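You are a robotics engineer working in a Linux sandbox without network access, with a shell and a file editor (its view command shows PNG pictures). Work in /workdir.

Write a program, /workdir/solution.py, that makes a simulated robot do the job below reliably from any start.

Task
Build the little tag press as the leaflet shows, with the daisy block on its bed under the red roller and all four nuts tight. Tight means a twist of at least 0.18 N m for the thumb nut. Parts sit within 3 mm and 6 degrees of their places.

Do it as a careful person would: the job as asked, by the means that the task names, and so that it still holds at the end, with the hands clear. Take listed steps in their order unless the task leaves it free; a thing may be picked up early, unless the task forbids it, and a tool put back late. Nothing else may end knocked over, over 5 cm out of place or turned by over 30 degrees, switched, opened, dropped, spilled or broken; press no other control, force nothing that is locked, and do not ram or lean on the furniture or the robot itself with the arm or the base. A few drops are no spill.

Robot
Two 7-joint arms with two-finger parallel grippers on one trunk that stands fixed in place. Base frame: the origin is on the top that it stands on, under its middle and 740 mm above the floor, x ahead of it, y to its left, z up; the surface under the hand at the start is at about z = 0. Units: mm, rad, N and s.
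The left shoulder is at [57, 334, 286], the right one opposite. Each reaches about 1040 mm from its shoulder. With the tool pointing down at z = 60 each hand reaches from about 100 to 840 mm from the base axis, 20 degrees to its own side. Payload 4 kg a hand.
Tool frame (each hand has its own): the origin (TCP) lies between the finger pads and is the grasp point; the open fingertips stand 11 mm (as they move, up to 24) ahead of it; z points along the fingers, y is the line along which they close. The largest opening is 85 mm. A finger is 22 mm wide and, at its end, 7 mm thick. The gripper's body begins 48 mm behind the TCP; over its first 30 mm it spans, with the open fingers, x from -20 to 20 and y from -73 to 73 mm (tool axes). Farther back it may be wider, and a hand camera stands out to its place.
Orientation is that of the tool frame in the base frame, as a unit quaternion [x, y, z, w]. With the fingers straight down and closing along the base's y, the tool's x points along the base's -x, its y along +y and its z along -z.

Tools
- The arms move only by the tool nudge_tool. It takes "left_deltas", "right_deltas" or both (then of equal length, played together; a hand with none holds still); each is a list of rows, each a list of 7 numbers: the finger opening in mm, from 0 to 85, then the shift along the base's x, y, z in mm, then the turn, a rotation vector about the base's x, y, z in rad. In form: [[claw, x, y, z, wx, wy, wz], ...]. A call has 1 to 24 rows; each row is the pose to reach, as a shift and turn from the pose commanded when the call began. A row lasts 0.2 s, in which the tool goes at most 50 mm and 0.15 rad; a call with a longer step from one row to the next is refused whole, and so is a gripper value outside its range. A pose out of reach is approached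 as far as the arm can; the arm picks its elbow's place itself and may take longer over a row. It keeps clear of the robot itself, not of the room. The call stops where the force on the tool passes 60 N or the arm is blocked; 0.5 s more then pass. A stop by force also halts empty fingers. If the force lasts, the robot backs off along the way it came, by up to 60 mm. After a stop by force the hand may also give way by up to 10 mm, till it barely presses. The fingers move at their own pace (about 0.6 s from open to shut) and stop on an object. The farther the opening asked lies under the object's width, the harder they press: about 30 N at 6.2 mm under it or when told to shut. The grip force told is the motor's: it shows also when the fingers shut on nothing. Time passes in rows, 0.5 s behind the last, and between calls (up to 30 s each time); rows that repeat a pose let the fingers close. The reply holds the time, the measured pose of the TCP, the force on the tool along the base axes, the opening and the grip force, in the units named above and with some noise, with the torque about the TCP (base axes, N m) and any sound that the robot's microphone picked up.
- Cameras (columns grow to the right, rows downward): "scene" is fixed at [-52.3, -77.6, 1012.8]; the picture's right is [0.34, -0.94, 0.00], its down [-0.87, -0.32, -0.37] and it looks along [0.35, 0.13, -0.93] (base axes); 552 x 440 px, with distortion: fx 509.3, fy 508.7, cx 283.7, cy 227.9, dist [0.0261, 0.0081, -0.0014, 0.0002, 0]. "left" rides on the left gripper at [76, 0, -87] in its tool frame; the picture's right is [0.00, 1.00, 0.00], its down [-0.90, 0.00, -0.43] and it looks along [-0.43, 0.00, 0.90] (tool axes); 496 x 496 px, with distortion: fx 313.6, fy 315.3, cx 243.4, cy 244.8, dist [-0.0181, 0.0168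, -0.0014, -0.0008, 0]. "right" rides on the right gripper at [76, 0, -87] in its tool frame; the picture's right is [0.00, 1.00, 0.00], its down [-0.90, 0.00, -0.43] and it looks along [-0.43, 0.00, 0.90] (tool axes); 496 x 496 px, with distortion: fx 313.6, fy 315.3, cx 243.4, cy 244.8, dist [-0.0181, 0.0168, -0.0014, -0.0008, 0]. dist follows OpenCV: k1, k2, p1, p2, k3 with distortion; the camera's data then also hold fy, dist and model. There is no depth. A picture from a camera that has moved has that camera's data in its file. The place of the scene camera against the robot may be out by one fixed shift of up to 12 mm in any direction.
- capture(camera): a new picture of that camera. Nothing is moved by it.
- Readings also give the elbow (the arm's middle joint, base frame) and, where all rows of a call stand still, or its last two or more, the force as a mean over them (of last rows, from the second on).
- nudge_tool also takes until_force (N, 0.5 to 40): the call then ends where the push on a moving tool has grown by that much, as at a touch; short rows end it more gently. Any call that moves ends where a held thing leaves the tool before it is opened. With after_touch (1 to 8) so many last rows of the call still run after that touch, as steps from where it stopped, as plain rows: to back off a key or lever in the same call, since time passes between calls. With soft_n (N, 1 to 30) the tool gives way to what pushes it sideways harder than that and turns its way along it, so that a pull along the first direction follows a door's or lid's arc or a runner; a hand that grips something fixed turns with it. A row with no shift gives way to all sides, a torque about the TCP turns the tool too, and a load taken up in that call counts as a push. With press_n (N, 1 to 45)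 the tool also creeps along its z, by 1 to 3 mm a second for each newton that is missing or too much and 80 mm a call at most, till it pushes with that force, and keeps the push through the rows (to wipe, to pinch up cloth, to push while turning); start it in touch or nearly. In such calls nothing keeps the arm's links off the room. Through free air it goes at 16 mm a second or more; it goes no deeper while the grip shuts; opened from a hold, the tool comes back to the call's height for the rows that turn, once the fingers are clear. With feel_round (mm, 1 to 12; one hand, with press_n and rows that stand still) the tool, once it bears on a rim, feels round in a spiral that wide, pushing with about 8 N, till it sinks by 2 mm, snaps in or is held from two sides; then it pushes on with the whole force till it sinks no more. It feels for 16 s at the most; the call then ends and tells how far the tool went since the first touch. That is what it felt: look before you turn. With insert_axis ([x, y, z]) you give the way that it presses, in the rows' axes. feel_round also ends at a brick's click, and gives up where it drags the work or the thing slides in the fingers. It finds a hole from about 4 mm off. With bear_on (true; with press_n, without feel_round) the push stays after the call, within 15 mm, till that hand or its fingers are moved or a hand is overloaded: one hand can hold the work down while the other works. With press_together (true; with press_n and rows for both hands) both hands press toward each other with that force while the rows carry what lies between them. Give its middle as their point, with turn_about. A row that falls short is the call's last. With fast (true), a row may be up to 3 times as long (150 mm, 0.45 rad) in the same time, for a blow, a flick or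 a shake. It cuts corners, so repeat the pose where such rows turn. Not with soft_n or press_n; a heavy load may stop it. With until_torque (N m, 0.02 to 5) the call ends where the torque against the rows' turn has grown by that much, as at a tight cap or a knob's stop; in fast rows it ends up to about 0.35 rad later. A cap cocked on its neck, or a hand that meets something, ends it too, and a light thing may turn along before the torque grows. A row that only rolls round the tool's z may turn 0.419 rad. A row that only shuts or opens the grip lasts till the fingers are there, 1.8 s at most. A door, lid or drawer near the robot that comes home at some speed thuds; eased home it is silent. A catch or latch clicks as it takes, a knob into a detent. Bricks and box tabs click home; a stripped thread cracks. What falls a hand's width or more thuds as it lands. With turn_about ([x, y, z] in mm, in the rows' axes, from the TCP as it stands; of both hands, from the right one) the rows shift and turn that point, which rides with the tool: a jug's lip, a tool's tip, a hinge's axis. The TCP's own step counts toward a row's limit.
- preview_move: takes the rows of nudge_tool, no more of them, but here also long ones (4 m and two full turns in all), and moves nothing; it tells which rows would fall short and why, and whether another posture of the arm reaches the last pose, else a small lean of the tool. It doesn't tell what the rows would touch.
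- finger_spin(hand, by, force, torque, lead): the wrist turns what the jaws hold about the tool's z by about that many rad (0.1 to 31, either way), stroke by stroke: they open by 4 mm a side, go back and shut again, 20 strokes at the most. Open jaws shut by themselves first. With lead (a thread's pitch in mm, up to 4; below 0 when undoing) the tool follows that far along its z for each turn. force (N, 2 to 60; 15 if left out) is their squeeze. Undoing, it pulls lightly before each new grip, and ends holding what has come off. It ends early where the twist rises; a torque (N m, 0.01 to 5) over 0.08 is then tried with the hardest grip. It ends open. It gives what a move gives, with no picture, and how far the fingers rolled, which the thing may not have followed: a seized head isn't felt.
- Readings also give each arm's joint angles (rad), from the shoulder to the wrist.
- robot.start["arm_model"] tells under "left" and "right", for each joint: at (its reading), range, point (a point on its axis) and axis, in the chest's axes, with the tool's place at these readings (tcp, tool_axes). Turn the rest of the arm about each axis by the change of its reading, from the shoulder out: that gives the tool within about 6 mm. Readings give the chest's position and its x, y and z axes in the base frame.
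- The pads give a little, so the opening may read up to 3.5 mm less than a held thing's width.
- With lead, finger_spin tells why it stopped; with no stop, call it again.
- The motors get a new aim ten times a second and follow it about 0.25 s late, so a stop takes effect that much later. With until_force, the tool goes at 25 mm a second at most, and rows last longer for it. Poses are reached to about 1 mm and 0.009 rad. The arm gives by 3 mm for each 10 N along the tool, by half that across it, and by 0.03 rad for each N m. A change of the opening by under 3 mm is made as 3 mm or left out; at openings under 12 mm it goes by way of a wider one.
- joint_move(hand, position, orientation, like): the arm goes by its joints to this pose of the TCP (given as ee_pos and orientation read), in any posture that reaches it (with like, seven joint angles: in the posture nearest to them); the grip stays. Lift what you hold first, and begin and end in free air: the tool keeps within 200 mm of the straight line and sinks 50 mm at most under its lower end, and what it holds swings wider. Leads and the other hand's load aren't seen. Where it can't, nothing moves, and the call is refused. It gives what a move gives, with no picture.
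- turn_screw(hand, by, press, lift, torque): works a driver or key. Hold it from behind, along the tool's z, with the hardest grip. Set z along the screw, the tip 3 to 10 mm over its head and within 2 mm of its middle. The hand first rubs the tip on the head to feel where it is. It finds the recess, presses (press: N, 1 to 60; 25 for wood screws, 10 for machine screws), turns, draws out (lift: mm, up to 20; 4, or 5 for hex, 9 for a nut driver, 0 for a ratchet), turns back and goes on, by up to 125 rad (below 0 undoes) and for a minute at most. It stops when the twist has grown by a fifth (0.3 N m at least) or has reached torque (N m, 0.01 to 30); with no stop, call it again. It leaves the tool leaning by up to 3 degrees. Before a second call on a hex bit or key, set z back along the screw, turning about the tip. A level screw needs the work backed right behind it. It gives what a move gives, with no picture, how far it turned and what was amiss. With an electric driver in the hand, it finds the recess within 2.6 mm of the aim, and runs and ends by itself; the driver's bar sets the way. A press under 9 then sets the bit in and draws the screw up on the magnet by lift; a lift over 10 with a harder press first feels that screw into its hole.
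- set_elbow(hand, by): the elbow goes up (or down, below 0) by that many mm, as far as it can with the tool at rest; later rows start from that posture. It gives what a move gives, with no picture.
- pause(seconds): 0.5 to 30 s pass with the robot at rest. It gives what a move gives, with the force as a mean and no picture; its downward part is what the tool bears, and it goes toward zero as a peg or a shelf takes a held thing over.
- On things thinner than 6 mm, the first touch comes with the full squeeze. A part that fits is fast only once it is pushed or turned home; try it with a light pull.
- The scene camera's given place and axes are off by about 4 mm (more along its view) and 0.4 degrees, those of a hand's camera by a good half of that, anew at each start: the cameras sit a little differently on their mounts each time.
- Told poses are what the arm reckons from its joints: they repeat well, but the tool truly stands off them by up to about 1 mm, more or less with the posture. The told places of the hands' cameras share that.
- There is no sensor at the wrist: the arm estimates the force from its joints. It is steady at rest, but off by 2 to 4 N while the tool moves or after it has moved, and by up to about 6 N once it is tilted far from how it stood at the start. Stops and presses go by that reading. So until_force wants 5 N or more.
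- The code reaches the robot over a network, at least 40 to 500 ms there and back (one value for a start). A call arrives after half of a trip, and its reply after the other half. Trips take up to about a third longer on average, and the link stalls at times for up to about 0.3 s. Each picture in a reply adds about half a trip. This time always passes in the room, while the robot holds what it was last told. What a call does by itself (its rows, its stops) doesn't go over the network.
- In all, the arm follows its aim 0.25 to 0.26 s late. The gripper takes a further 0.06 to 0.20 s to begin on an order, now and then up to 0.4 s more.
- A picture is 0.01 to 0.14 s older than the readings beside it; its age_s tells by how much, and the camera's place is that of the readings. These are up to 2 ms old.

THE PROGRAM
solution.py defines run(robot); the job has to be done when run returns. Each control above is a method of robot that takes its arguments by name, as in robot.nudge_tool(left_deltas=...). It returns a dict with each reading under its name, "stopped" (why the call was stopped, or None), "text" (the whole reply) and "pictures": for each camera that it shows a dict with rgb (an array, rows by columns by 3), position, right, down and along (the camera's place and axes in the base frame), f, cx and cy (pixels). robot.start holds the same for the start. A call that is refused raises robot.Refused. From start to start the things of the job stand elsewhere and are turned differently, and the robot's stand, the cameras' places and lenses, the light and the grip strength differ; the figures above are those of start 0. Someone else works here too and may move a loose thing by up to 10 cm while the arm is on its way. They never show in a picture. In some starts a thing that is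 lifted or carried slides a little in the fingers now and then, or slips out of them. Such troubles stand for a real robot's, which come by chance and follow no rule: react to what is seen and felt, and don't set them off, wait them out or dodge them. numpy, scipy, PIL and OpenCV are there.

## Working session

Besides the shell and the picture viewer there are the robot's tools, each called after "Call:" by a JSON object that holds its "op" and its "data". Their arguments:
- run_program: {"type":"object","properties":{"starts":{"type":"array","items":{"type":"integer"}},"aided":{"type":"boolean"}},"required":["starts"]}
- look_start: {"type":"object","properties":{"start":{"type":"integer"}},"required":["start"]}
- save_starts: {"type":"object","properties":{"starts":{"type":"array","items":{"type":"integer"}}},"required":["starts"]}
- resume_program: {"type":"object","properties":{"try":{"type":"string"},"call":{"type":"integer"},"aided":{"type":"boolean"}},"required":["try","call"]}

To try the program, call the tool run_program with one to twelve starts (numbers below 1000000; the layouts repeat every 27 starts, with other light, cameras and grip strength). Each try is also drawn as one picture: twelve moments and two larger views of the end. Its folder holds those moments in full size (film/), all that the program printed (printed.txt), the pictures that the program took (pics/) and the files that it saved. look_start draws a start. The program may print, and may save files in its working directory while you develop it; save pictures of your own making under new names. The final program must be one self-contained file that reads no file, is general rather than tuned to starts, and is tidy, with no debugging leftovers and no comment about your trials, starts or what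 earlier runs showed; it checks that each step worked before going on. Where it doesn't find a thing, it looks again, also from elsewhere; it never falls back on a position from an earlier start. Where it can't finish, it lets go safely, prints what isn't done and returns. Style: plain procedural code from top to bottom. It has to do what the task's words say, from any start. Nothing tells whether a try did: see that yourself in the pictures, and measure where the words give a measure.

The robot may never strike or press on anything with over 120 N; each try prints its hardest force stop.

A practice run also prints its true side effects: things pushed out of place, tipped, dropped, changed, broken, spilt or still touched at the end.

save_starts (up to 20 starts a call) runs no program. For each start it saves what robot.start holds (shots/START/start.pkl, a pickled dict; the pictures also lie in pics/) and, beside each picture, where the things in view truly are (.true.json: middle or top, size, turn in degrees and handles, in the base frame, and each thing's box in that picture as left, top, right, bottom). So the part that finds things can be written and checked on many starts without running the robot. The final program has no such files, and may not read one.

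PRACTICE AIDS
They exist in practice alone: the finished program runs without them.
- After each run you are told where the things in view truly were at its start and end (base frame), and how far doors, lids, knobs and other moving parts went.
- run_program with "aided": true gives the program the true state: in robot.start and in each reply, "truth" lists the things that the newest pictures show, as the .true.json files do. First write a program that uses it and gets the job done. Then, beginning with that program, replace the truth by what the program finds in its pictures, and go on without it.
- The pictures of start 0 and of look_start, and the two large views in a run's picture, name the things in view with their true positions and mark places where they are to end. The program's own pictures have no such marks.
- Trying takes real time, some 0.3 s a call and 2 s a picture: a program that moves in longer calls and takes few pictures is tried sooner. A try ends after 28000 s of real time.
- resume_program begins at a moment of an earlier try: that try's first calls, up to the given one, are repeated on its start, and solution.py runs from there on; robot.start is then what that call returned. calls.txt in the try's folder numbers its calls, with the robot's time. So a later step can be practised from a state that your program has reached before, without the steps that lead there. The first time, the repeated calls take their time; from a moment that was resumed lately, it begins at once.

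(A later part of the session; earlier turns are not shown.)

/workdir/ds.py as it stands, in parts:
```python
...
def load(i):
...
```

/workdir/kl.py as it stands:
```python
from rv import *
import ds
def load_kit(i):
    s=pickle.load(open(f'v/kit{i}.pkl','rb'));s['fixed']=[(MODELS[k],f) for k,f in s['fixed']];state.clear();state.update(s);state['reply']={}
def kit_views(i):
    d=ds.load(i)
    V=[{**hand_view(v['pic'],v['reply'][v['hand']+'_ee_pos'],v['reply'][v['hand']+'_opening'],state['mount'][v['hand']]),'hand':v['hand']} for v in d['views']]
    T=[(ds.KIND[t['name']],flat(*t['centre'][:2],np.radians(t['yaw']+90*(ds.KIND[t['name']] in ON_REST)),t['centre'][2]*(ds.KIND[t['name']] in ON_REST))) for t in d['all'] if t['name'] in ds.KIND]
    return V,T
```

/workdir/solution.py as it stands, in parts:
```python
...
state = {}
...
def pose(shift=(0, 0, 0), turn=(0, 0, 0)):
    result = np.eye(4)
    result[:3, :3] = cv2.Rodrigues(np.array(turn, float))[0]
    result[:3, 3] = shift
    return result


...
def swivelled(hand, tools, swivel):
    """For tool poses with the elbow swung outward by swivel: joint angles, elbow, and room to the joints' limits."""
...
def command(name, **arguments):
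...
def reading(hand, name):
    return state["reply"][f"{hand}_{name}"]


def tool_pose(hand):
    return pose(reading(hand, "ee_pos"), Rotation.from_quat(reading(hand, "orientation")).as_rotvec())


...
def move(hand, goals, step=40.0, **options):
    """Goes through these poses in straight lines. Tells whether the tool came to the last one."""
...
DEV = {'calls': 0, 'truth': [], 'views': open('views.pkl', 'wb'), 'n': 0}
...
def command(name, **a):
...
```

```bash
cd /workdir; sed -n 260,520p src/i_work.py; cat src/z_dev.py
```

```text
    plan = plan_slide(part)
    if plan is None:
        return False
    hand, tool, shift = plan
    note("== slide", part["kind"], hand, vec(part["pose"]), vec(tool), shift)  #DEV
    state["claw"][hand] = 0
    if travel(hand, backed_off(tool)):
        move(hand, [backed_off(tool, 12)], step=5, until_force=10)
        move(hand, [backed_off(tool, -4)], step=2, until_force=6)
        if distance(tool_pose(hand), tool) < 8:
            move(hand, [pose(shift) @ tool_pose(hand)], step=5, press_n=7)
            note("slid", vec(inverse(tool) @ tool_pose(hand)), np.array(reading(hand, "ft_force")))  #DEV
        move(hand, [backed_off(tool_pose(hand))], step=15)
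    hunt(part, part["pose"][:3, 3] + shift, [pose(shift) @ part["pose"]])
    return True


def loose_parts(kind=None):
    return [part for part in state["parts"] if part["seat"] is None and kind in (None, part["kind"])]


def first_seat(part):
    return dict(STEPS)[part["kind"]][0]


def plan_aside(part, away_from=None):
    """A plan to move a part to a place on the table from where it can be fetched later, or None."""
    return plan_grip(part, first_seat(part), relay_places(part, part["pose"], away_from), direct=False)


def plan_by_relay(part, seat):
    """A plan that may lead over the table. A roller that no hand can take from above is tried from aslant."""
    lying = part["pose"]
    plans = [plan_grip(part, seat, relay_places(part, lying), stands_upright(part))]
    if plans[0] is None and part["kind"] in ON_REST:
        for roll in (0.26, -0.26, 0.44, -0.44):
            part["pose"] = brought_to_rest(part["kind"], lying) @ pose(turn=roll * X)
            plans.append(plan_aside(part))
        part["pose"] = lying
    return cheapest(plans)


def cheapest(plans):
    return min(filter(None, plans), key=lambda plan: plan["cost"], default=None)


def choose(parts, seat):
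    """The easiest plan to bring one of these parts nearer to its seat, or None."""
    plan = cheapest(plan_grip(part, seat) for part in parts if stands_upright(part))
    if plan and plan["cost"] <= RELAY_COST:
        return plan
    return cheapest([plan, *(plan_by_relay(part, seat) for part in parts)])


def make_room(part):
    """Moves a neighbour away from a part that no hand can take, or else slides the part. Tells whether it could."""
    near = [(other, other["pose"]) for other in loose_parts()
            if other is not part and other["pose"] is not None and distance(other["pose"], part["pose"]) < 170]
    near.sort(key=lambda entry: distance(entry[1], part["pose"]))
    blocker = None
    for other, _ in near[:4]:
        other["pose"] = None
        if plan_by_relay(part, first_seat(part)):
            blocker = other
            break
    for other, place in near:
        other["pose"] = place
    if blocker and (plan := plan_aside(blocker, part["pose"][:3, 3])):
        carry_out(plan, first_seat(blocker))
        return True
    return slide(part)


def clear_round_press():
    """Moves those parts aside that the hands could no longer reach once the press has grown."""
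    for part in loose_parts():
        earlier = [(MODELS[kind], state["press"] @ seat) for kind, seats in
                   itertools.takewhile(lambda step: step[0] != part["kind"], STEPS) for seat in seats]
        for _ in range(6):
            if part["pose"] is None or distance(part["pose"], state["press"]) > 300:
                break
            if plan_grip(part, None, in_the_way=earlier):
                break
            if plan := plan_aside(part):
                carry_out(plan, first_seat(part))
            elif not slide(part):
                break


def measure_bed(bed):
    """Measures where the bed lies along its supports, and the daisy block with it."""
    daisy = [part for part in state["parts"] if part["kind"] == "daisy" and part["seat"] is not None]
    starts, views = [flat(x, 0) for x in range(-44, 45, 2)], []
    for _ in range(3):
        views += look_at(raised(state["press"], 60)[:3, 3], 220, 1, views)
        if views and measure_press(views[-1:]):
            place, things = place_of(bed), [(MODELS[part["kind"]], place_of(part)) for part in (bed, *daisy)]
            others = [thing for thing in scenery(bed) if not daisy or thing[0] is not MODELS["daisy"]]
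            share, motion = best_fit(views[-1:], things, starts, (1, 1, 0.3, 0.002, 0.002, 0.02), place, others)
            seat = inverse(state["press"]) @ motion @ place
            note("bed", vec(seat), share)  #DEV
            keep("bed", views[-1], [("bed", motion @ place)])  #DEV
            if share > 0.5:
                bed["seat"] = flat(*seat[:2, 3], wrap(2 * yaw_of(seat)) / 2, bed["seat"][2, 3])
                for part in daisy:
                    part["seat"] = raised(bed["seat"], 10)
                return
    raise Unfinished("the press bed isn't to be seen on its supports")


def draw_bed(bed, seat):
    """Takes the bed by an end and draws it along its supports to this seat."""
    width, choices = 2 * MODELS["bed"]["half"][1], []
    for hand, end, a in itertools.product(HANDS, (-85, -81, 81, 85), BOTH):
        goal = state["press"] @ seat @ grip_pose(a * Y, -UP, width, np.array((end, 0, 1.5)))
        start = pose((bed["seat"] - seat)[0, 3] * state["press"][:3, 0]) @ goal
        room = obstacles(hand, known_things(bed))
        gap = min(grip_gap(hand, tool, width, room) for tool in (start, goal))
        cost = strain(hand, start, goal, backed_off(start))[0] + 3 * (hand != state["hand"]) - 2 * min(gap, 4)
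        choices += [(cost, hand, start, goal)] * int(gap > 0.3 and np.isfinite(cost))
    for _, hand, start, goal in sorted(choices, key=lambda choice: choice[0])[:3]:
        state["claw"][hand] = open_width(width)
        if travel(hand, backed_off(start)):
            if move(hand, [backed_off(start, 30), start], step=5, until_force=10):
                set_claw(hand, 0)
                move(hand, [goal], step=2, until_force=15)
                note("drawn", vec(inverse(start) @ tool_pose(hand)), reading(hand, "opening"), np.array(reading(hand, "ft_force")))  #DEV
            let_go(hand)
            return


def centre_bed():
    """Sees to it that the bed lies in the middle of the press. Returns its seat."""
    bed = next(part for part in state["parts"] if part["kind"] == "bed")
    for allowed in (1.3, 1.3, 1.8, 2.4):
        measure_bed(bed)
        if distance(bed["seat"], first_seat(bed)) < allowed:
            return bed["seat"]
        draw_bed(bed, first_seat(bed))
    raise Unfinished("the press bed won't stay in the middle")


def find_some(kind):
    """The loose parts of a kind whose places are known, after a search if there is none."""
    if all(part["pose"] is None for part in loose_parts(kind)):
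        rollers = [part["pose"][:3, 3] for part in loose_parts() if part["kind"] in ON_REST and part["pose"] is not None]
        hunt(loose_parts(kind)[0], rollers[0] if rollers and kind in ON_REST else None)
    return [part for part in loose_parts(kind) if part["pose"] is not None]


def install(kind, seat):
    """Puts one part of this kind into this seat. Returns that part."""
    for _ in range(20):
        if kind == "daisy":
            seat = raised(centre_bed(), 10)
        parts = find_some(kind)
        for part in parts:
            if lies_in(part, seat):
                part["seat"] = seat
                return part
        plan = choose(parts, seat)
        if plan is None:
            if not any(make_room(part) for part in parts):
                raise Unfinished(f"no hand can take a {NAMES[kind]}")
        elif len(plan["part"]["failed"]) <= 3 or not slide(plan["part"]):
            carry_out(plan, seat)
    raise Unfinished(f"a {NAMES[kind]} won't go into its place")


def wring(hand):
    """Turns the nut between the fingers as far as the pads take it along. Shutting on it can turn it back a little."""
    set_claw(hand, 0)
    command("nudge_tool", **{hand + "_deltas": [[0, 0, 0, 0, 0, 0, -0.05 * k] for k in range(1, 7)]})
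    set_claw(hand, 34)
    command("nudge_tool", **{hand + "_deltas": [[34, 0, 0, 0, 0, 0, 0.1 * k] for k in range(1, 4)]})
    nut_yaw(hand)  #DEV


def spin_down(hand):
    """Spins the nut between the fingers down and wrings it home. Tells whether it then bears the twist."""
    rolled = 0
    while rolled < 50:
        reply = command("finger_spin", hand=hand, by=31, force=15, torque=NUT_TWIST, lead=1.0)
        note("spin", extras(reply), vec(inverse(state["press"]) @ tool_pose(hand))[:3])  #DEV
        rolled = np.inf if reply["stopped"] else rolled + max(reply.get("fingers rolled", 0), 8)
    nut_yaw(hand)  #DEV
    wring(hand)
    reply = command("finger_spin", hand=hand, by=3, force=15, torque=NUT_TWIST)
    note("check", extras(reply))  #DEV
    nut_yaw(hand)  #DEV
    wring(hand)
    return "torque asked for" in str(reply["stopped"])


def tighten(part):
    """Screws a nut that sits on its stud down till it is tight."""
    grip, seat = grips("nut")[0][0], part["seat"]
    for _ in range(4):
        choices = [(cost + 5 * (hand != state["hand"]) + np.linalg.norm(turn_between(tool_pose(hand), state["press"] @ turned @ grip)),
                    hand, turned) for hand in HANDS for cost, turned in seat_choices(hand, "nut", seat, inverse(grip))]
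        _, hand, turned = min(choices, key=lambda choice: choice[0])
        state["claw"][hand] = 34
        if not travel(hand, raised(state["press"] @ turned @ grip, 55)):
            continue
        place = look_down_at(hand, part, seat)
        if place is not None:
            goal = raised(state["press"] @ turned @ grip, np.clip(place[2, 3] - seat[2, 3], 1, 5))
            tight = move(hand, [raised(goal, 25), goal], step=5, until_force=10) and spin_down(hand)
            place = look_down_at(hand, part, seat)
            if tight and place is not None and place[2, 3] < seat[2, 3] + 2.5:
                return
    raise Unfinished("a thumb nut won't get tight")


def withdraw():
    """Sets down what is still held and parks the working hand."""
    hand = state["hand"]
    with contextlib.suppress(Unfinished, Slipped, state["robot"].Refused):
        if state["load"]:
            put_away(hand, state["plan"]["part"])
    state["load"] = None
    with contextlib.suppress(Unfinished, state["robot"].Refused):
        travel(state["hand"], parked(state["hand"]))


def run(robot):
    state.update(robot=robot, start=robot.start, reply=robot.start, hand="left", load=None, parts=[], fixed=[],
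                 claw={hand: 85.0 for hand in HANDS}, mount={hand: MOUNT for hand in HANDS})
    to_do = [(kind, seat) for kind, seats in STEPS for seat in seats]
    try:
        if not resumed():  #DEV
            first_look()
            clear_round_press()
        while to_do:
            kind, seat = to_do[0]
            if checkpoint(kind, seat): to_do.pop(0); continue  #DEV
            if kind == "rubber":
                centre_bed()
            part = install(kind, seat)
            if kind == "nut":
                tighten(part)
            to_do.pop(0)
        test_bed()  #DEV
        centre_bed()
        print("The press is built.")
    except (Unfinished, robot.Refused) as reason:
        print(f"Stopped: {reason}. Not done:", ", ".join(NAMES[kind] for kind, _ in to_do))
    if "fence" in state:
        withdraw()




import pickle, time, traceback, base64, zlib
LOG = open('log.txt', 'w')
DEV = {'calls': 0, 'truth': [], 'views': open('views.pkl', 'wb'), 'n': 0}
KIND = {'tag press base': 'base', 'side frame': 'frame', 'bearing block': 'bearing', 'pressure block': 'pressure', 'bridge bar': 'bar', 'steel roller': 'steel', 'rubber roller': 'rubber', 'press bed': 'bed', 'daisy relief block': 'daisy', 'thumb nut': 'nut'}
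np.set_printoptions(suppress=True, linewidth=200)
def note(*a): print(f"{DEV['calls']:4d} {state['reply']['t']:6.0f}", *[np.round(x, 2) if isinstance(x, (float, np.floating, np.ndarray)) else x for x in a], file=LOG, flush=True)
def vec(m): return np.r_[m[:3, 3], np.degrees(Rotation.from_matrix(m[:3, :3]).as_rotvec())]
def extras(r): return {k: (v[:75] if isinstance(v, str) and k == 'stopped' else v) for k, v in r.items() if not k.startswith(('left_', 'right_', 'chest', 'truth', 'text', 'pictures')) and k != 't' and 'allow a turn' not in k}
def keep(tag, view, things):
    pickle.dump(dict(tag=tag, call=view.get('call'), things=things, press=state.get('press'), load=state['load'], parts=[dict(p) for p in state['parts']]), DEV['views']); DEV['views'].flush()
_command, _look, _run = command, look, run
def command(name, **a):
    DEV['calls'] += 1
    try: r = _command(name, **a)
    except state['robot'].Refused as e: note('REFUSED', name, str(e)[:200]); raise
    except Slipped: note('   heard', state['reply'].get('heard')); raise
    if 'truth' in r and name == 'capture':
        for t in r['truth']:
            k = KIND.get(t['name'], t['name'])
            key = (k, tuple(t['centre']), t.get('yaw'))
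            held = state['load'] and state['load'][0] == k and np.linalg.norm(np.subtract(t['centre'], load_pose()[:3, 3])) < 90
            if not held and not any(o[0] == k and np.abs(np.subtract(o[1], key[1])).max() < 1.5 for o in DEV['truth']):
                DEV['truth'].append(key); note('   TRUTH', *key, t.get('size'))
    if r.get('heard'): note('   SOUND', r['heard'])
    return r
def look(hand):
    v = _look(hand); v['call'] = DEV['calls']
    pickle.dump(dict(tag='view', call=v['call'], view={k: x for k, x in v.items() if k not in ('image', 'rgb', 'blockers')}), DEV['views']); DEV['views'].flush()
    return v
def pack():
    s = {k: v for k, v in state.items() if k not in ('robot', 'reply', 'fixed', 'start', 'bare', 'fence')}
    s['start'] = {k: state['start'][k] for k in ('arm_model', 'chest position')}
    s['fixed'] = [([k for k in MODELS if MODELS[k] is m][0], f) for m, f in state['fixed']]
    s['bare'] = np.uint8(np.minimum(state['bare'], 250)); s['fence'] = np.int16(state['fence'])
    return zlib.compress(pickle.dumps((s, DEV['calls'], DEV['n'])))
def resumed():
    if not RESUME: return False
    s, DEV['calls'], DEV['skip'] = pickle.loads(zlib.decompress(base64.b64decode(RESUME)))
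    s['fixed'] = [(MODELS[k], f) for k, f in s['fixed']]; s['bare'] = np.float32(s['bare'])
    state.update(s); command('pause', seconds=0.5)
    return True
def checkpoint(kind, seat):
    DEV['n'] += 1
    if DEV['n'] < DEV.get('skip', 0) or DEV['n'] > LAST: return True
    note('######## step', DEV['n'], kind, 'cpu', round(time.process_time()))
    open(f"state{DEV['n']}_{DEV['calls']}.bin", 'wb').write(pack())
    return False
def nut_yaw(hand):
    if 'truth' in state['start'] or 'truth' in state['robot'].start:
        r = command('capture', camera=hand); here = tool_pose(hand)[:2, 3]
        note('   nut yaw', [t['yaw'] for t in r['truth'] if t['name'] == 'thumb nut' and np.linalg.norm(np.subtract(t['centre'][:2], here)) < 10])
def test_drop(plan, seat):
    """practice only: lets the load fall near the press"""
    if not DROP or plan['relay'] is not None or DEV.get('dropped') == DEV['n']: return
    rng = DEV.setdefault('rng', np.random.default_rng(int(abs(state['robot'].start['right_ee_pos'][0] * 1000 + state['robot'].start['left_ee_pos'][1] * 10))))
    DEV['dropped'] = DEV['n']
    if rng.random() > DROP: return
    hand, kind = plan['hand'], plan['part']['kind']
    seat = seat_choices(hand, kind, seat, state['load'][1])[0][1]
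    way = find_way(hand, tool_pose(hand), raised(tool_for(state['press'] @ seat), OVER_STUDS - seat[2, 3]), round(reading(hand, 'opening')), state['load'])
    if not way: return
    near = [k for k, t in enumerate(way) if np.all(np.abs(apply(inverse(state['press']), (t @ state['load'][1])[:3, 3])[:2]) < (135, 105))]
    early = rng.random() < 0.6
    k = rng.integers(max(1, near[0])) if early else rng.choice(near); move(hand, way[1:k + 1] or way[:1])
    if early:
        tilted = tool_pose(hand) @ pose((0, 0, -12), np.r_[rng.uniform(-0.4, 0.4, 2), 0])
        if postures(hand, tilted)[2][0] > 0.1 and clearance(hand, tilted, postures(hand, tilted)[1][0], 85, obstacles(hand, known_things()), state['load']) > 12: move(hand, [tilted])
    note('TEST DROP', vec(inverse(state['press']) @ load_pose()))
    load, state['load'] = state['load'], None
    set_claw(hand, open_width(plan['width'])); state['load'] = load
    raise Slipped
def run(robot):
    try: _run(robot)
    except Exception: note(traceback.format_exc()); print(traceback.format_exc()[-400:])
    note('end')

def test_bed():
    if not DROP: return
    bed = next(part for part in state["parts"] if part["kind"] == "bed")
    centre_bed(); x = np.random.default_rng(DEV['calls']).choice([-14, -6, -2.5, 2.5, 6, 14]); note('TEST BED', x)
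    draw_bed(bed, flat(x, 0, 0, 52))
```

```bash
cd /workdir; cat sub.py lg.py build.py; ls runs | tail -20; cat pl.py | head -80
```

```text
def sub(f,a,b):
    f='src/'+f if not f.startswith('src/') else f
    import glob
    f=glob.glob(f+'*')[0]
    s=open(f).read(); assert s.count(a)==1,(f,s.count(a),a); open(f,'w').write(s.replace(a,b))
"""compact log view: python lg.py RUN first_call last_call [regex to drop]"""
import sys,re
run,a,b=sys.argv[1],int(sys.argv[2]),int(sys.argv[3]);drop=sys.argv[4] if len(sys.argv)>4 else 'zzzz'
for l in open(f'runs/{run}/log.txt'):
    m=re.match(r'\s*(\d+)\s+(\d+) (.*)',l)
    if not m: print(l.rstrip()[:200]);continue
    if a<=int(m[1])<=b and not re.search(drop,m[3]):
        t=re.sub(r'-?\d+\.\d*',lambda x:(f'{float(x[0]):.2f}'.rstrip('0').rstrip('.') if abs(float(x[0]))<1 else f'{float(x[0]):.1f}'.removesuffix('.0')),m[3])
        t=re.sub(r'\s+',' ',t).replace('[ ','[').replace(' ]',']').replace("{'stopped': ",'').replace('np.float64','')
        print(m[1],m[2] if 'SLIP' in t or '==' in t else '',re.sub(r"'stopped in row \d+ \(\w+ hand\): (.{32}).*",r'\1',t)[:200])
"""python build.py final | dev [last=N] [resume=path]"""
import sys,glob,base64,re
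opt=dict(a.split('=',1) for a in sys.argv[2:])
text=''.join(open(f).read() for f in sorted(glob.glob('src/[a-y]_*.py')))
if sys.argv[1]=='final':
    text=text.replace('''        if not resumed():  #DEV\n            first_look()\n            clear''','''        first_look()\n        clear''')
    text=''.join(l for l in text.splitlines(True) if '#DEV' not in l)
else:
    text+=open('src/z_dev.py').read()+f"LAST={opt.get('last',99)}\nDROP={opt.get('drop')}\nRESUME={base64.b64encode(open(opt['resume'],'rb').read()) if 'resume' in opt else None}\n"+opt.get('extra','')
compile(text,'solution.py','exec')
open(opt.get('out','solution.py'),'w').write(text.rstrip()+'\n')
print(len(text.splitlines()),'lines')
020_start22
020_start24
020_start25
020_start3
020_start9
021_start21
021_start5
022_start0
022_start1
022_start15
022_start16
022_start18
022_start20
022_start21
022_start22
022_start24
022_start3
022_start6
022_start9
023_start18
from kl import *
import time
def setup(i):
    load_kit(i)
    for h in HANDS: fake_pose(h,parked(h))
def go(h,goal,opening,load=None):
    t0=time.time();s=tool_pose(h);w=find_way(h,s,goal,opening,load);fake_pose(h,goal)
    if w is None: pickle.dump((h,s,goal,opening,load,[dict(p) for p in state['parts']]),open(f'/tmp/noway{CUR}.pkl','wb'))
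    return ('NOWAY' if w is None else f'{len(w)}:{max(p[2,3] for p in w):.0f}')+(f'[{time.time()-t0:.0f}s]' if time.time()-t0>2.5 else '')
def simulate(verbose=True):
    rel=[]
    def fake(plan,seat): print('   aside',plan['part']['kind'],plan['from'][:2,3].round(),plan['relay'][:2,3].round());plan['part']['pose']=plan['relay']
    def fslide(part):
        t0=time.time();p=plan_slide(part)
        print('   slide',part['kind'],part['pose'][:2,3].round(),p and (p[0],vec(p[1]).round(),p[2].round()),round(time.time()-t0))
        if p: part['pose']=pose(p[2])@part['pose']
        return bool(p)
    import rv;rv.carry_out=fake;rv.slide=fslide;clear_round_press()
    for kind,seats in STEPS:
        for seat in seats:
            for attempt in range(5):
                t0=time.time()
                pl=choose(loose_parts(kind),seat)
                if pl is None and any(fslide(p) for p in loose_parts(kind)): continue
                if pl is None:
                    loose=[p for p in state['parts'] if p['kind']==kind and p['seat'] is None]
                    pickle.dump([dict(p) for p in state['parts']],open(f'/tmp/noplan{CUR}.pkl','wb'))
                    print('  ',kind,'NO PLAN',[p['pose'][:2,3].round() for p in loose]);loose[0]['seat']=seat;break
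                h=pl['hand'];part=pl['part'];part['pose']=pl['from'];t1=time.time()-t0;kind_=part['kind']
                s=''
                if h!=state['hand']: s+='park '+go(state['hand'],parked(state['hand']),85);state['hand']=h
                T=part['pose']@pl['grip'];w=pl['width'];load=(kind_,inverse(pl['grip']))
                gap=grip_gap(h,T,w,obstacles(h,known_things(part)))
                s+=' to '+go(h,backed_off(T),open_width(w));fake_pose(h,raised(T,30));P=part['pose'];part['pose']=None;state['plan']=pl
                if pl['relay'] is None:
                    c,S=seat_choices(h,kind,seat,load[1])[0];G=raised(state['press']@S@pl['grip'],163-seat[2,3])
                    state['load']=load;s+=' carry '+go(h,G,w,load);part['seat']=S;fake_pose(h,raised(G,max(0,205-G[2,3])))
                else:
                    G=pl['relay']@pl['grip'];state['load']=load;s+=' relay '+go(h,raised(G,20),w,load)+str(pl['relay'][:2,3].round());part['pose']=pl['relay'];fake_pose(h,backed_off(G));rel.append(kind_[:3]+f"{np.degrees(np.arccos(-T[2,2])):.0f}")
                state['load']=None
                if verbose or 'NOWAY' in s or '[' in s.split('relay')[0] or gap<2 or t1>20:
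                    print('  ',kind_,h[0],P[:2,3].round(),f"cost {pl['cost']:.1f} tilt {np.degrees(np.arccos(-T[2,2])):.0f} gap {gap:.1f} room {postures(h,T)[2][0]:.2f} {t1:.0f}s",s,flush=True)
                if part['seat'] is not None: break
    print('   relays',*rel)
if __name__=='__main__':
    for CUR in map(int,sys.argv[2:]):
        print(CUR);setup(CUR);simulate(sys.argv[1]=='v')
```

```bash
cd /workdir; python lg.py 022_start0 400 640 'confirm|gauge|load |hover|press |TRUTH|at grip|gripped' | cut -c1-210 | head -90
```

```text
400  bed [0.3 -0.03 51.7 0 -0.02 0.24] 0.95
400 759 == plan daisy left 52.1 [397.6 -224.4 19 -80.9 -46.7 46.7] [0 -15.1 23.1 -100.8 100.8 41.8] [330 -140 0 -0 -0 -90]
400  way right 43 430
404  way left 52 430.2
412  way left 21 118
415  move ends None, 'left hand out of reach, approached as far as the arm can': 'row 4 (row 4: joint 7 at its end (1 is at the shoulder); short by 6 mm and 0.17 rad)'} [-20.6 -19.5 -6.5 3.5 2.8 -31.1]
416  elbow up 46.8 [-7.2 0.1 5] [0.18 0.02 -0.13 -0 0 -0] 1
416  way left 35 118
418  elbow up 37.2 [-60 -3.1 32] [-0.03 -0.84 -0.45 0.03 0.03 0.07] 1.4
427  set down [0.6 0.55 0.31 0.29 -0.01 0.16]
430  way left 38 184
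437  elbow up 207 [0 -0.9 1.2] [0.02 0.06 -0.21 0.06 -0.11 -0.15] 0.9
438  move ends None, 'left hand out of reach, approached as far as the arm can': 'row 2 (row 2: joint 6, 7 at its end (1 is at the shoulder); short by 5 mm and 0.12 rad)'} [12.1 -24.3 0.48 3.6 -3.9 -42.1]
439  elbow up 316.2 [0.2 0 1] [-0.02 -0.04 -0.3 0.06 -0.1 0] 0.9
439  way left 9 184
440  move ends None, 'left hand out of reach, approached as far as the arm can': 'row 1 (row 1: joint 6, 7 at its end (1 is at the shoulder); short by 5 mm and 0.12 rad)'} [11.4 -29.6 -0.11 4.1 -5 -48.5]
441  elbow up 315.8 [0 0 0] [0 -0 0 -0.1 -0.06 0.01] 0.8
441  way left 9 184
442  move ends None, 'left hand out of reach, approached as far as the arm can': 'row 1 (row 1: joint 6, 7 at its end (1 is at the shoulder); short by 4 mm and 0.12 rad)'} [11.8 -28.8 0.17 4 -5 -48.6]
443  elbow up 316 [0 0 0] [0.01 0.01 0.1 -0.1 -0.06 0.01] 0.9
443  by the joints
444  move ends None, 'left hand out of reach, approached as far as the arm can': 'row 1 (row 1: joint 6, 7 at its end (1 is at the shoulder); short by 29 mm and 0.02 rad)'} [1 0.7 217.4 7.1 -3.6 0]
445  elbow up 308.9 [0.1 -0.2 -1] [-0.02 0.17 0.28 -0.1 -0.06 0.01] 0.8
445  way left 6 192.3
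446  move ends None, 'left hand out of reach, approached as far as the arm can': 'row 1 (row 1: joint 6, 7 at its end (1 is at the shoulder); short by 11 mm and 0.1 rad)'} [26.7 -33.2 -9.1 5.8 -5.5 -32.5]
447  elbow up 309.8 [0 0 0] [0 0 0 -0 -0 -0] 0.8
447  way left 6 191.2
448  move ends None, 'left hand out of reach, approached as far as the arm can': 'row 1 (row 1: joint 6, 7 at its end (1 is at the shoulder); short by 11 mm and 0.1 rad)'} [26.9 -32.3 -9.2 5.8 -5.4 -32]
449  elbow up 310.2 [0 0 0] [0.01 0.01 0.1 0 0 -0] 0.8
449  way left 6 191.3
450  move ends None, 'left hand out of reach, approached as far as the arm can': 'row 1 (row 1: joint 6, 7 at its end (1 is at the shoulder); short by 11 mm and 0.1 rad)'} [27.8 -30.8 -7.8 5.9 -5.5 -32]
451  elbow up 310.4 [0 0 0] [0 0 0 -0.16 0.04 0] 0.9
451  by the joints
452  move ends None, 'left hand out of reach, approached as far as the arm can': 'row 1 (row 1: joint 6, 7 at its end (1 is at the shoulder); short by 25 mm and 0.02 rad)'} [0.97 1.4 207.5 6.7 -3.3 -0.1]
453  elbow up 302.7 [0.1 -0.9 0.1] [0.13 0.04 -0.01 -0 0 0] 0.8
453  way left 4 202.5
454  move ends None, 'left hand out of reach, approached as far as the arm can': 'row 1 (row 1: joint 6, 7 at its end (1 is at the shoulder); short by 17 mm and 0.04 rad)'} [36.2 -10.7 -13.3 6.3 -3 -2]
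455  elbow up 311.2 [-0.9 -0.1 -0.3] [-0.05 -0.1 -0.09 -0.01 -0 -0.1] 0.9
455  way left 4 195.6
456  move ends None, 'left hand out of reach, approached as far as the arm can': 'row 1 (row 1: joint 6, 7 at its end (1 is at the shoulder); short by 17 mm and 0.05 rad)'} [33.5 -8.8 -11.3 5.5 -2.9 -2.1]
457  elbow up 313.8 [-0.1 0.2 1.2] [0.08 -0.07 -0.2 0.16 -0.04 -0] 0.8
457  way left 4 193.7
458  move ends None, 'left hand out of reach, approached as far as the arm can': 'row 1 (row 1: joint 6, 7 at its end (1 is at the shoulder); short by 16 mm and 0.05 rad)'} [31.3 -6.5 -9.6 5.3 -2.6 -2.1]
459  elbow up 316 [0 0 0] [0.09 -0.04 0.1 -0.16 0.04 0] 0.9
459  by the joints
460  move ends None, 'left hand out of reach, approached as far as the arm can': 'row 1 (row 1: joint 6, 7 at its end (1 is at the shoulder); short by 25 mm and 0.02 rad)'} [0.86 0.56 207.2 5.4 -2.5 -0.57]
461  elbow up 306.8 [-0.1 0 -1] [0.06 0.12 0.29 -0.1 -0.06 0] 1.1
461  way left 4 202.5
462  move ends None, 'left hand out of reach, approached as far as the arm can': 'row 1 (row 1: joint 6, 7 at its end (1 is at the shoulder); short by 17 mm and 0.04 rad)'} [29.6 -3.9 -15.3 5 -2.2 -2.6]
463  elbow up 311.4 [0 0 0] [-0 -0.01 -0.1 0 -0 0] 0.9
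463  way left 4 197.6
464  move ends None, 'left hand out of reach, approached as far as the arm can': 'row 1 (row 1: joint 6, 7 at its end (1 is at the shoulder); short by 31 mm and 0.1 rad)'} [28 -1.9 -14.3 4.5 -1.9 -2.6]
465  elbow up 317.5 [0 0 0] [0.08 -0.06 -0.2 -0 0 0] 0.9
465  way left 4 196.7
466  move ends None, 'left hand out of reach, approached as far as the arm can': 'row 1 (row 1: joint 6, 7 at its end (1 is at the shoulder); short by 30 mm and 0.09 rad)'} [25.9 -0.9 -12.3 4.5 -1.9 -2.5]
467  elbow up 318.1 [0 0 0] [0.09 -0.05 0 -0 -0 -0.1] 0.9
467  by the joints
468  move ends None, 'left hand out of reach, approached as far as the arm can': 'row 1 (row 1: joint 6, 7 at its end (1 is at the shoulder); short by 24 mm and 0.02 rad)'} [1.3 1.1 203.6 4.2 -2.1 -0]
469  elbow up 308.9 [0 0 0] [-0.08 0.07 0.3 -0.16 0.04 0] 0.9
469  way left 5 206.1
471  elbow up 258.5 [-74 21 125.3] [0 -0.1 -0.1 -0 0 0.16] 1.7
472  bed [0.23 -0.01 51.5 -0 0.06 0.27] 0.99
472 864 == plan daisy left 0.29 [330 -140 0 -0 -0 -90] [0 0 26.4 127.3 -127.3 0] False
473  elbow up 133.2 [0 0 0] [0.1 0.1 0.1 -0 -0 0] 1.9
473  way left 14 184
474  move ends None, 'left hand out of reach, approached as far as the arm can': 'row 4 (row 4: joint 6, 7 at its end (1 is at the shoulder); short by 17 mm and 0.12 rad)'} [-48.6 56.5 -43.7 0.35 0.21 -27.
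475  elbow up 327.2 [-1 0 0.9] [-0.22 -0.02 -0.2 -0.09 -0.06 -0] 0.8
475  way left 11 184
476  move ends None, 'left hand out of reach, approached as far as the arm can': 'row 1 (row 1: joint 6, 7 at its end (1 is at the shoulder); short by 17 mm and 0.12 rad)'} [-53.8 121.5 -88 0.32 0.26 -48.3
477  elbow up 326.2 [0 0 0] [0 0 0 -0 -0 0] 0.8
477  way left 11 184
478  move ends None, 'left hand out of reach, approached as far as the arm can': 'row 1 (row 1: joint 6, 7 at its end (1 is at the shoulder); short by 17 mm and 0.12 rad)'} [-52.9 120.5 -88 0.32 0.11 -47.7
479  elbow up 326.1 [0.1 1.2 1.1] [-0.13 -0.06 -0.2 0 0 0] 0.9
479  by the joints
480  move ends None, 'left hand out of reach, approached as far as the arm can': 'row 1 (row 1: joint 6, 7 at its end (1 is at the shoulder); short by 19 mm and 0 rad)'} [0.53 1.6 207 0.41 0.42 -0]
481  elbow up 312.9 [1 0 -1] [-0.1 0.04 0.4 -0.09 -0.06 -0.09] 1.2
481  way left 5 202.6
482  move ends None, 'left hand out of reach, approached as far as the arm can': 'row 1 (row 1: joint 6, 7 at its end (1 is at the shoulder); short by 19 mm and 0.05 rad)'} [40.9 -23 -13.2 0.77 0.05 -8]
483  elbow up 317.4 [-1.1 0.1 0] [0.22 0.02 -0.2 -0.1 -0.06 0.16] 0.9
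483  way left 4 195.6
484  move ends None, 'left hand out of reach, approached as far as the arm can': 'row 1 (row 1: joint 6, 7 at its end (1 is at the shoulder); short by 20 mm and 0.05 rad)'} [37.5 -20.3 -11.2 0.77 0.05 -7.4
485  elbow up 319.6 [0 0 0] [0.09 -0.04 0 -0.1 -0.06 0] 0.9
485  way left 4 193.3
486  move ends None, 'left hand out of reach, approached as far as the arm can': 'row 1 (row 1: joint 6, 7 at its end (1 is at the shoulder); short by 18 mm and 0.05 rad)'} [35.1 -17.1 -9.1 0.67 -0.01 -6.9
487  elbow up 321.2 [0.1 -0.9 0.1] [0 0 0 0 -0 -0] 0.9
487  by the joints
488  move ends None, 'left hand out of reach, approached as far as the arm can': 'row 1 (row 1: joint 6, 7 at its end (1 is at the shoulder); short by 23 mm and 0 rad)'} [0.9 1.4 205.5 0.67 0.03 0]
489  elbow up 312 [0.2 -0.2 -1.1] [-0 0 0.2 0 -0 -0] 0.9
489  way left 5 204.3
491  elbow up 260.1 [-82.1 21.2 136] [-0.1 -0.2 -0.1 0.08 -0.08 0.08] 1.7
```

```bash
cd /workdir; ls runs/022_start0 | head -40; sed -n 428,440p runs/022_start0/calls.txt | cut -c1-300; cat solution.py | head -50; grep -c "by the joints" runs/022_*/log.txt; grep -c "move ends None" runs/022_*/log.txt; cat kl.py
```

```text
calls.txt
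film
film.png
log.txt
pics
printed.txt
solution.py
state10_872.bin
state11_898.bin
state12_962.bin
state13_1059.bin
state14_1151.bin
state15_1193.bin
state16_1230.bin
state1_25.bin
state2_88.bin
state3_254.bin
state4_292.bin
state5_315.bin
state6_554.bin
state7_708.bin
state8_751.bin
state9_786.bin
views.pkl
428 814.7 s nudge_tool
429 816.1 s nudge_tool
430 817.4 s nudge_tool
431 820.0 s nudge_tool
432 822.2 s nudge_tool
433 824.3 s nudge_tool
434 826.5 s nudge_tool
435 828.7 s nudge_tool
436 831.0 s nudge_tool
437 831.9 s set_elbow
438 833.0 s nudge_tool
439 833.9 s set_elbow
440 834.7 s nudge_tool
"""Builds the tag press step by step, as its leaflet shows.

Every part is a small solid model. The hand cameras find the parts by colour and then measure them by
fitting the models' edges to the picture: on the table, in the fingers and on the press.
Poses are 4 x 4 matrices in the base frame, in mm and rad.
"""
import contextlib
import functools
import heapq
import itertools

import cv2
import numpy as np
from scipy.ndimage import gaussian_filter, map_coordinates, maximum_filter
from scipy.sparse import csr_matrix
from scipy.sparse.csgraph import dijkstra
from scipy.spatial import cKDTree
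from scipy.spatial.transform import Rotation

PI = np.pi
BOTH = (-1, 1)
HANDS = ("left", "right")
UP = np.array([0.0, 0.0, 1.0])

state = {}


class Unfinished(Exception):
    """The job can't go on."""


class Slipped(Exception):
    """The fingers have lost their load."""


# ---------------------------------------------------------------- poses

def pose(shift=(0, 0, 0), turn=(0, 0, 0)):
    result = np.eye(4)
    result[:3, :3] = cv2.Rodrigues(np.array(turn, float))[0]
    result[:3, 3] = shift
    return result


def flat(x, y, yaw=0.0, z=0.0):
    return pose((x, y, z), (0, 0, yaw))


def inverse(frame):
    return np.linalg.inv(frame)
runs/022_start0/log.txt:17
runs/022_start1/log.txt:1
runs/022_start15/log.txt:0
runs/022_start16/log.txt:0
runs/022_start18/log.txt:2
runs/022_start20/log.txt:0
runs/022_start21/log.txt:0
runs/022_start22/log.txt:20
runs/022_start24/log.txt:0
runs/022_start3/log.txt:0
runs/022_start6/log.txt:0
runs/022_start9/log.txt:0
runs/022_start0/log.txt:0
runs/022_start1/log.txt:0
runs/022_start15/log.txt:0
runs/022_start16/log.txt:0
runs/022_start18/log.txt:0
runs/022_start20/log.txt:0
runs/022_start21/log.txt:0
runs/022_start22/log.txt:0
runs/022_start24/log.txt:0
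runs/022_start3/log.txt:0
runs/022_start6/log.txt:0
runs/022_start9/log.txt:0
from rv import *
import ds
def load_kit(i):
    s=pickle.load(open(f'v/kit{i}.pkl','rb'));s['fixed']=[(MODELS[k],f) for k,f in s['fixed']];state.clear();state.update(s);state['reply']={}
def kit_views(i):
    d=ds.load(i)
    V=[{**hand_view(v['pic'],v['reply'][v['hand']+'_ee_pos'],v['reply'][v['hand']+'_opening'],state['mount'][v['hand']]),'hand':v['hand']} for v in d['views']]
    T=[(ds.KIND[t['name']],flat(*t['centre'][:2],np.radians(t['yaw']+90*(ds.KIND[t['name']] in ON_REST)),t['centre'][2]*(ds.KIND[t['name']] in ON_REST))) for t in d['all'] if t['name'] in ds.KIND]
    return V,T
```

```bash
cd /workdir
python lg.py 022_start22 0 2000 'confirm|gauge|load |hover|press |TRUTH|at grip|gripped|identify|hunt|down|in seat|found|mount' | grep -B12 -A3 -m2 "by the joints" | cut -c1-230
python - <<'E'
import glob
text=''.join(open(f).read() for f in sorted(glob.glob('/workdir/src/[a-e]_*.py')))
text=''.join(l for l in text.splitlines(True) if '#DEV' not in l)
import pickle
s=pickle.load(open('/workdir/shots/0/start.pkl','rb'))
text+=f'''
def run(robot):
    state.update(robot=robot,start={{'arm_model':{s['arm_model']!r},'chest position':{list(s['chest position'])!r}}},reply=robot.start,load=None,claw={{'left':85,'right':85}})
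    np.set_printoptions(suppress=True,precision=2,linewidth=200)
    h='left'
    def show(t):
        T=tool_pose(h);print(t,T[:3,3],'real',np.array(reading(h,'joint angles')),reading(h,'elbow'))
        for sw in (0,): print('    model',sw,*[x[0] for x in swivelled(h,T[None],sw)])
    show('start')
    T=tool_pose(h)
    for sw in np.arange(-2,2.1,.4): print(round(sw,1),*[x[0] for x in swivelled(h,T[None],sw)])
    print(state['start']['arm_model'][h]['range'])
    j7=reading(h,'joint angles')[6]
    for k in range(4):
        move(h,[tool_pose(h)@pose(turn=(0,0,-0.3*np.sign(j7)))]);show('rolled')
        r=command('set_elbow',hand=h,by=300.);show('elbow');print(r['text'][:150])
'''
open('/workdir/solution.py','w').write(text)
E
```

```text
442  elbow up 81.1 [-24.1 12.9 28.2] [1.6 -0.25 0.01 0 -0 -0] 2.4
444  elbow up 63.7 [-42 22.1 51.1] [0.78 0.58 0.2 0 -0 0] 2.3
446  elbow up 108 [-52.3 28 65.9] [-0.12 0.83 0.18 -0 -0 -0] 2.2
448  elbow up 109.3 [-56.9 29.9 73.8] [0.3 0.22 0.29 0.03 -0.03 0.15] 2.1
450  elbow up 105.9 [-54.1 34 74.4] [-0.15 0.12 -0.25 0.14 -0.01 0.08] 2.1
452  elbow up 56.7 [-19.1 14 21] [-0.17 -0.1 -0.24 -0 0.14 0] 1.5
458 942 == plan pressure right 45.2 [239.3 140 11 -69.3 -69.3 69.3] [0 -15.4 23.5 -94.2 -94.2 -49] [470 200 0 -0 -0 -90]
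459  elbow up 75.7 [-37.7 27.1 48.1] [-0.08 0.1 0.06 0.11 0 -0.03] 4.2
459  way right 20 83.8
461  elbow up 42.1 [-56.8 28 36] [-0.01 0.01 0.32 -0.16 -0.05 -0.09] 1.8
470  way right 22 96
472  move ends None, 'right hand out of reach, approached as far as the arm can': "row 4 (row 4: the arm would meet the robot's body; short by 11 mm and 0.14 rad)"} [-12.6 -26.2 -27 3.1 0.67 -29.2]
472  by the joints
472  way right 39 410
479  elbow up 53.1 [-83.2 8.2 49.1] [-0.4 -0.51 0.32 0 -0 -0] 2.2
480  move ends None, 'right hand out of reach, approached as far as the arm can': 'row 7 (row 7: joint 6, 7 at its end (1 is at the shoulder); short by 9 mm and 0.07 rad)'} [-1.3 -1.9 8.8 -0.6 0.27 3.9]
480  put away
481  elbow up 146.7 [0 0 0] [0.14 -0.27 -0.31 -0.09 0.07 0] 1.4
481  way right 16 324.2
482  move ends None, 'right hand out of reach, approached as far as the arm can': 'row 1 (row 1: joint 6, 7 at its end (1 is at the shoulder); short by 12 mm and 0.04 rad)'} [66.1 -67.4 -156.7 -18.7 -26.2 
483  elbow up 181.4 [0 0.8 -0.1] [-0.05 0.2 0.3 -0.07 -0.09 -0] 1.2
483  way right 15 299.7
484  move ends None, 'right hand out of reach, approached as far as the arm can': 'row 1 (row 1: joint 6, 7 at its end (1 is at the shoulder); short by 23 mm and 0.09 rad)'} [88.3 -71.5 -160.6 -19.1 -29.4 
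485  elbow up 199.1 [-0.1 -1.1 0] [-0.02 0.1 -0 0 0 0] 1.2
485  way right 15 287.8
486  move ends None, 'right hand out of reach, approached as far as the arm can': 'row 1 (row 1: joint 6, 7 at its end (1 is at the shoulder); short by 19 mm and 0.1 rad)'} [87.8 -70.8 -156.3 -18.8 -29.1 3
487  elbow up 208.3 [0 1 0.3] [-0.1 -0.02 -0.01 -0 -0 0] 1.2
487  by the joints
488  move ends None, 'right hand out of reach, approached as far as the arm can': 'row 1 (row 1: joint 6, 7 at its end (1 is at the shoulder); short by 22 mm and 0.02 rad)'} [-0.26 -2 116.4 1.4 4.5 0]
489  elbow up 202.6 [-0.2 0.1 -0.8] [0.01 -0.09 0.2 -0 -0 -0] 1.2
489  way right 45 293.4Traceback (most recent call last):
  File "/workdir/lg.py", line 10, in <module>
    print(m[1],m[2] if 'SLIP' in t or '==' in t else '',re.sub(r"'stopped in row \d+ \(\w+ hand\): (.{32}).*",r'\1',t)[:200])
    ~~~~~^^^^^^^^^^^^^^^^^^^^^^^^^^^^^^^^^^^^^^^^^^^^^^^^^^^^^^^^^^^^^^^^^^^^^^^^^^^^^^^^^^^^^^^^^^^^^^^^^^^^^^^^^^^^^^^^^^^^
BrokenPipeError: [Errno 32] Broken pipe
```

Call:
{"op": "resume_program", "data": {"try": "022_start0", "call": 437}}

```text
start 0: the program ran to its end; ended at 845 s after 10 calls; force stops 0; side effects: none; picture: runs/024_start0/film.png
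truly, at the start (base frame, mm): tag press base middle [347.0, 102.0, 69.0], turned 113.0 degrees; side frame middle [350.0, 307.0, 50.0], turned -23.0 degrees; bearing block middle [198.0, 91.0, 25.0], turned -158.0 degrees; pressure block middle [186.0, 169.0, 9.0], turned -26.0 degrees; bridge bar middle [257.0, 292.0, 5.0], turned 86.0 degrees; side frame middle [133.0, -73.0, 50.0], turned 35.0 degrees; bearing block middle [427.0, -102.0, 25.0], turned -63.0 degrees; pressure block middle [266.0, -298.0, 9.0], turned 25.0 degrees; bridge bar middle [138.0, -207.0, 5.0], turned 72.0 degrees; steel roller middle [273.0, 428.0, 21.0], turned -89.0 degrees; rubber roller middle [272.0, 496.0, 22.0], turned -89.0 degrees; press bed middle [344.0, -180.0, 7.0], turned -83.0 degrees; daisy relief block middle [566.0, -200.0, 9.0], turned 84.0 degrees; thumb nut middle [240.0, -84.0, 8.0], turned 52.0 degrees; thumb nut middle [146.0, -2.0, 8.0], turned -93.0 degrees; thumb nut middle [151.0, -298.0, 8.0], turned -28.0 degrees
truly, at the end (base frame, mm): tag press base middle [347.0, 102.0, 69.0], turned 113.0 degrees; side frame middle [394.0, 120.0, 67.0], turned 113.0 degrees; bearing block middle [198.0, 91.0, 25.0], turned -158.0 degrees; pressure block middle [186.0, 169.0, 9.0], turned -26.0 degrees; bridge bar middle [257.0, 292.0, 5.0], turned 86.0 degrees; side frame middle [302.0, 82.0, 67.0], turned 113.0 degrees; bearing block middle [538.0, -244.0, 25.0], turned -128.0 degrees; pressure block middle [266.0, -298.0, 9.0], turned 25.0 degrees; bridge bar middle [138.0, -207.0, 5.0], turned 72.0 degrees; steel roller middle [347.0, 101.0, 37.0], turned -68.0 degrees; rubber roller middle [272.0, 496.0, 22.0], turned -89.0 degrees; press bed middle [348.0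, 102.0, 59.0], turned -67.0 degrees; daisy relief block middle [330.0, -140.0, 9.0], turned -90.0 degrees; thumb nut middle [240.0, -84.0, 8.0], turned 52.0 degrees; thumb nut middle [145.0, 16.0, 8.0], turned -99.0 degrees; thumb nut middle [151.0, -298.0, 8.0], turned -28.0 degrees
51.77 525.78] 0.5370436018461135
1.6 [ 0.02  1.23 -1.96  1.96  1.24  1.85 -0.15] [456.71 323.19 425.79] 0.1938446702990162
2.0 [ 0.16  1.47 -2.22  1.96  1.34  2.21 -0.27] [473.52 264.48 326.98] -0.16348805236395325
[[-3.05433, 3.05433], [-2.19911, 2.19911], [-3.05433, 3.05433], [0.03491, 2.53073], [-3.05433, 3.05433], [-2.04204, 2.04204], [-3.05433, 3.05433]]
rolled [349.6  55.9 184.6] real [-0.02  0.71 -1.37  1.93 -2.21 -1.19  3.05] [328.9, 345.9, 609.2]
    model 0 [0.84 0.29 0.   1.96 0.16 0.8  0.67] [141.08 238.74 688.56] 0.573611262547157
elbow [349.5  56.1 184.3] real [-0.02  0.71 -1.37  1.93 -2.21 -1.19  3.05] [330.0, 345.9, 608.0]
    model 0 [0.84 0.29 0.   1.96 0.16 0.79 0.67] [141.11 238.74 688.55] 0.5724646684455164
t: 835.9
left_ee_pos: [349.5, 56.1, 184.3]
left_orientation: [-0.688, 0.722, -0.052, 0.054]
left_ft_force: [-1.2, 0.6, -1.5]
left_torque: [-0.03, -0.1
rolled [349.7  56.  184.5] real [ 0.15  0.46 -0.94  1.94 -2.51 -0.94  3.04] [240.0, 310.0, 666.1]
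    model 0 [0.85 0.29 0.   1.96 0.16 0.79 0.36] [140.66 239.04 688.71] 0.5707592602993312
elbow [349.6  56.  184.2] real [ 0.15  0.46 -0.94  1.94 -2.51 -0.94  3.04] [241.1, 310.0, 665.0]
    model 0 [ 0.84  0.29 -0.    1.96  0.16  0.79  0.37] [141.12 238.85 688.58] 0.5717279689079731
t: 839.7
left_ee_pos: [349.6, 56.0, 184.2]
left_orientation: [0.789, -0.609, 0.06, -0.045]
left_ft_force: [-0.6, 1.9, -1.8]
left_torque: [-0.19, -0.06
rolled [349.9  55.6 183.8] real [ 0.13  0.48 -0.98  1.93 -2.49 -0.96  2.72] [249.0, 313.0, 662.0]
    model 0 [0.84 0.3  0.   1.95 0.15 0.8  0.07] [142.2  237.72 688.1 ] 0.5765479641078242
elbow [349.8  55.7 183.8] real [ 0.31  0.38 -0.69  1.94 -2.66 -0.87  2.89] [207.9, 289.1, 678.0]
    model 0 [ 0.84  0.3  -0.    1.95  0.15  0.8   0.08] [142.1  237.84 688.15] 0.5759472765598947
t: 842.5
left_ee_pos: [349.8, 55.7, 183.8]
left_orientation: [0.87, -0.487, 0.064, -0.036]
left_ft_force: [1.0, -0.3, -1.4]
left_torque: [-0.06, 0.07,
rolled [349.6  55.6 184.3] real [ 0.28  0.39 -0.74  1.94 -2.63 -0.88  2.56] [213.1, 292.9, 675.9]
    model 0 [ 0.85  0.3  -0.    1.96  0.16  0.79 -0.23] [141.08 238.27 688.45] 0.573292804233307
elbow [349.7  55.7 184.1] real [ 0.4   0.36 -0.58  1.94 -2.72 -0.85  2.65] [195.0, 279.9, 680.9]
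    model 0 [ 0.85  0.3  -0.    1.96  0.16  0.79 -0.23] [141.19 238.21 688.42] 0.5729335155052828
t: 845.1
left_ee_pos: [349.7, 55.7, 184.1]
left_orientation: [0.933, -0.351, 0.071, -0.027]
left_ft_force: [-1.5, 0.3, 0.3]
left_torque: [-0.01, -0.23
```

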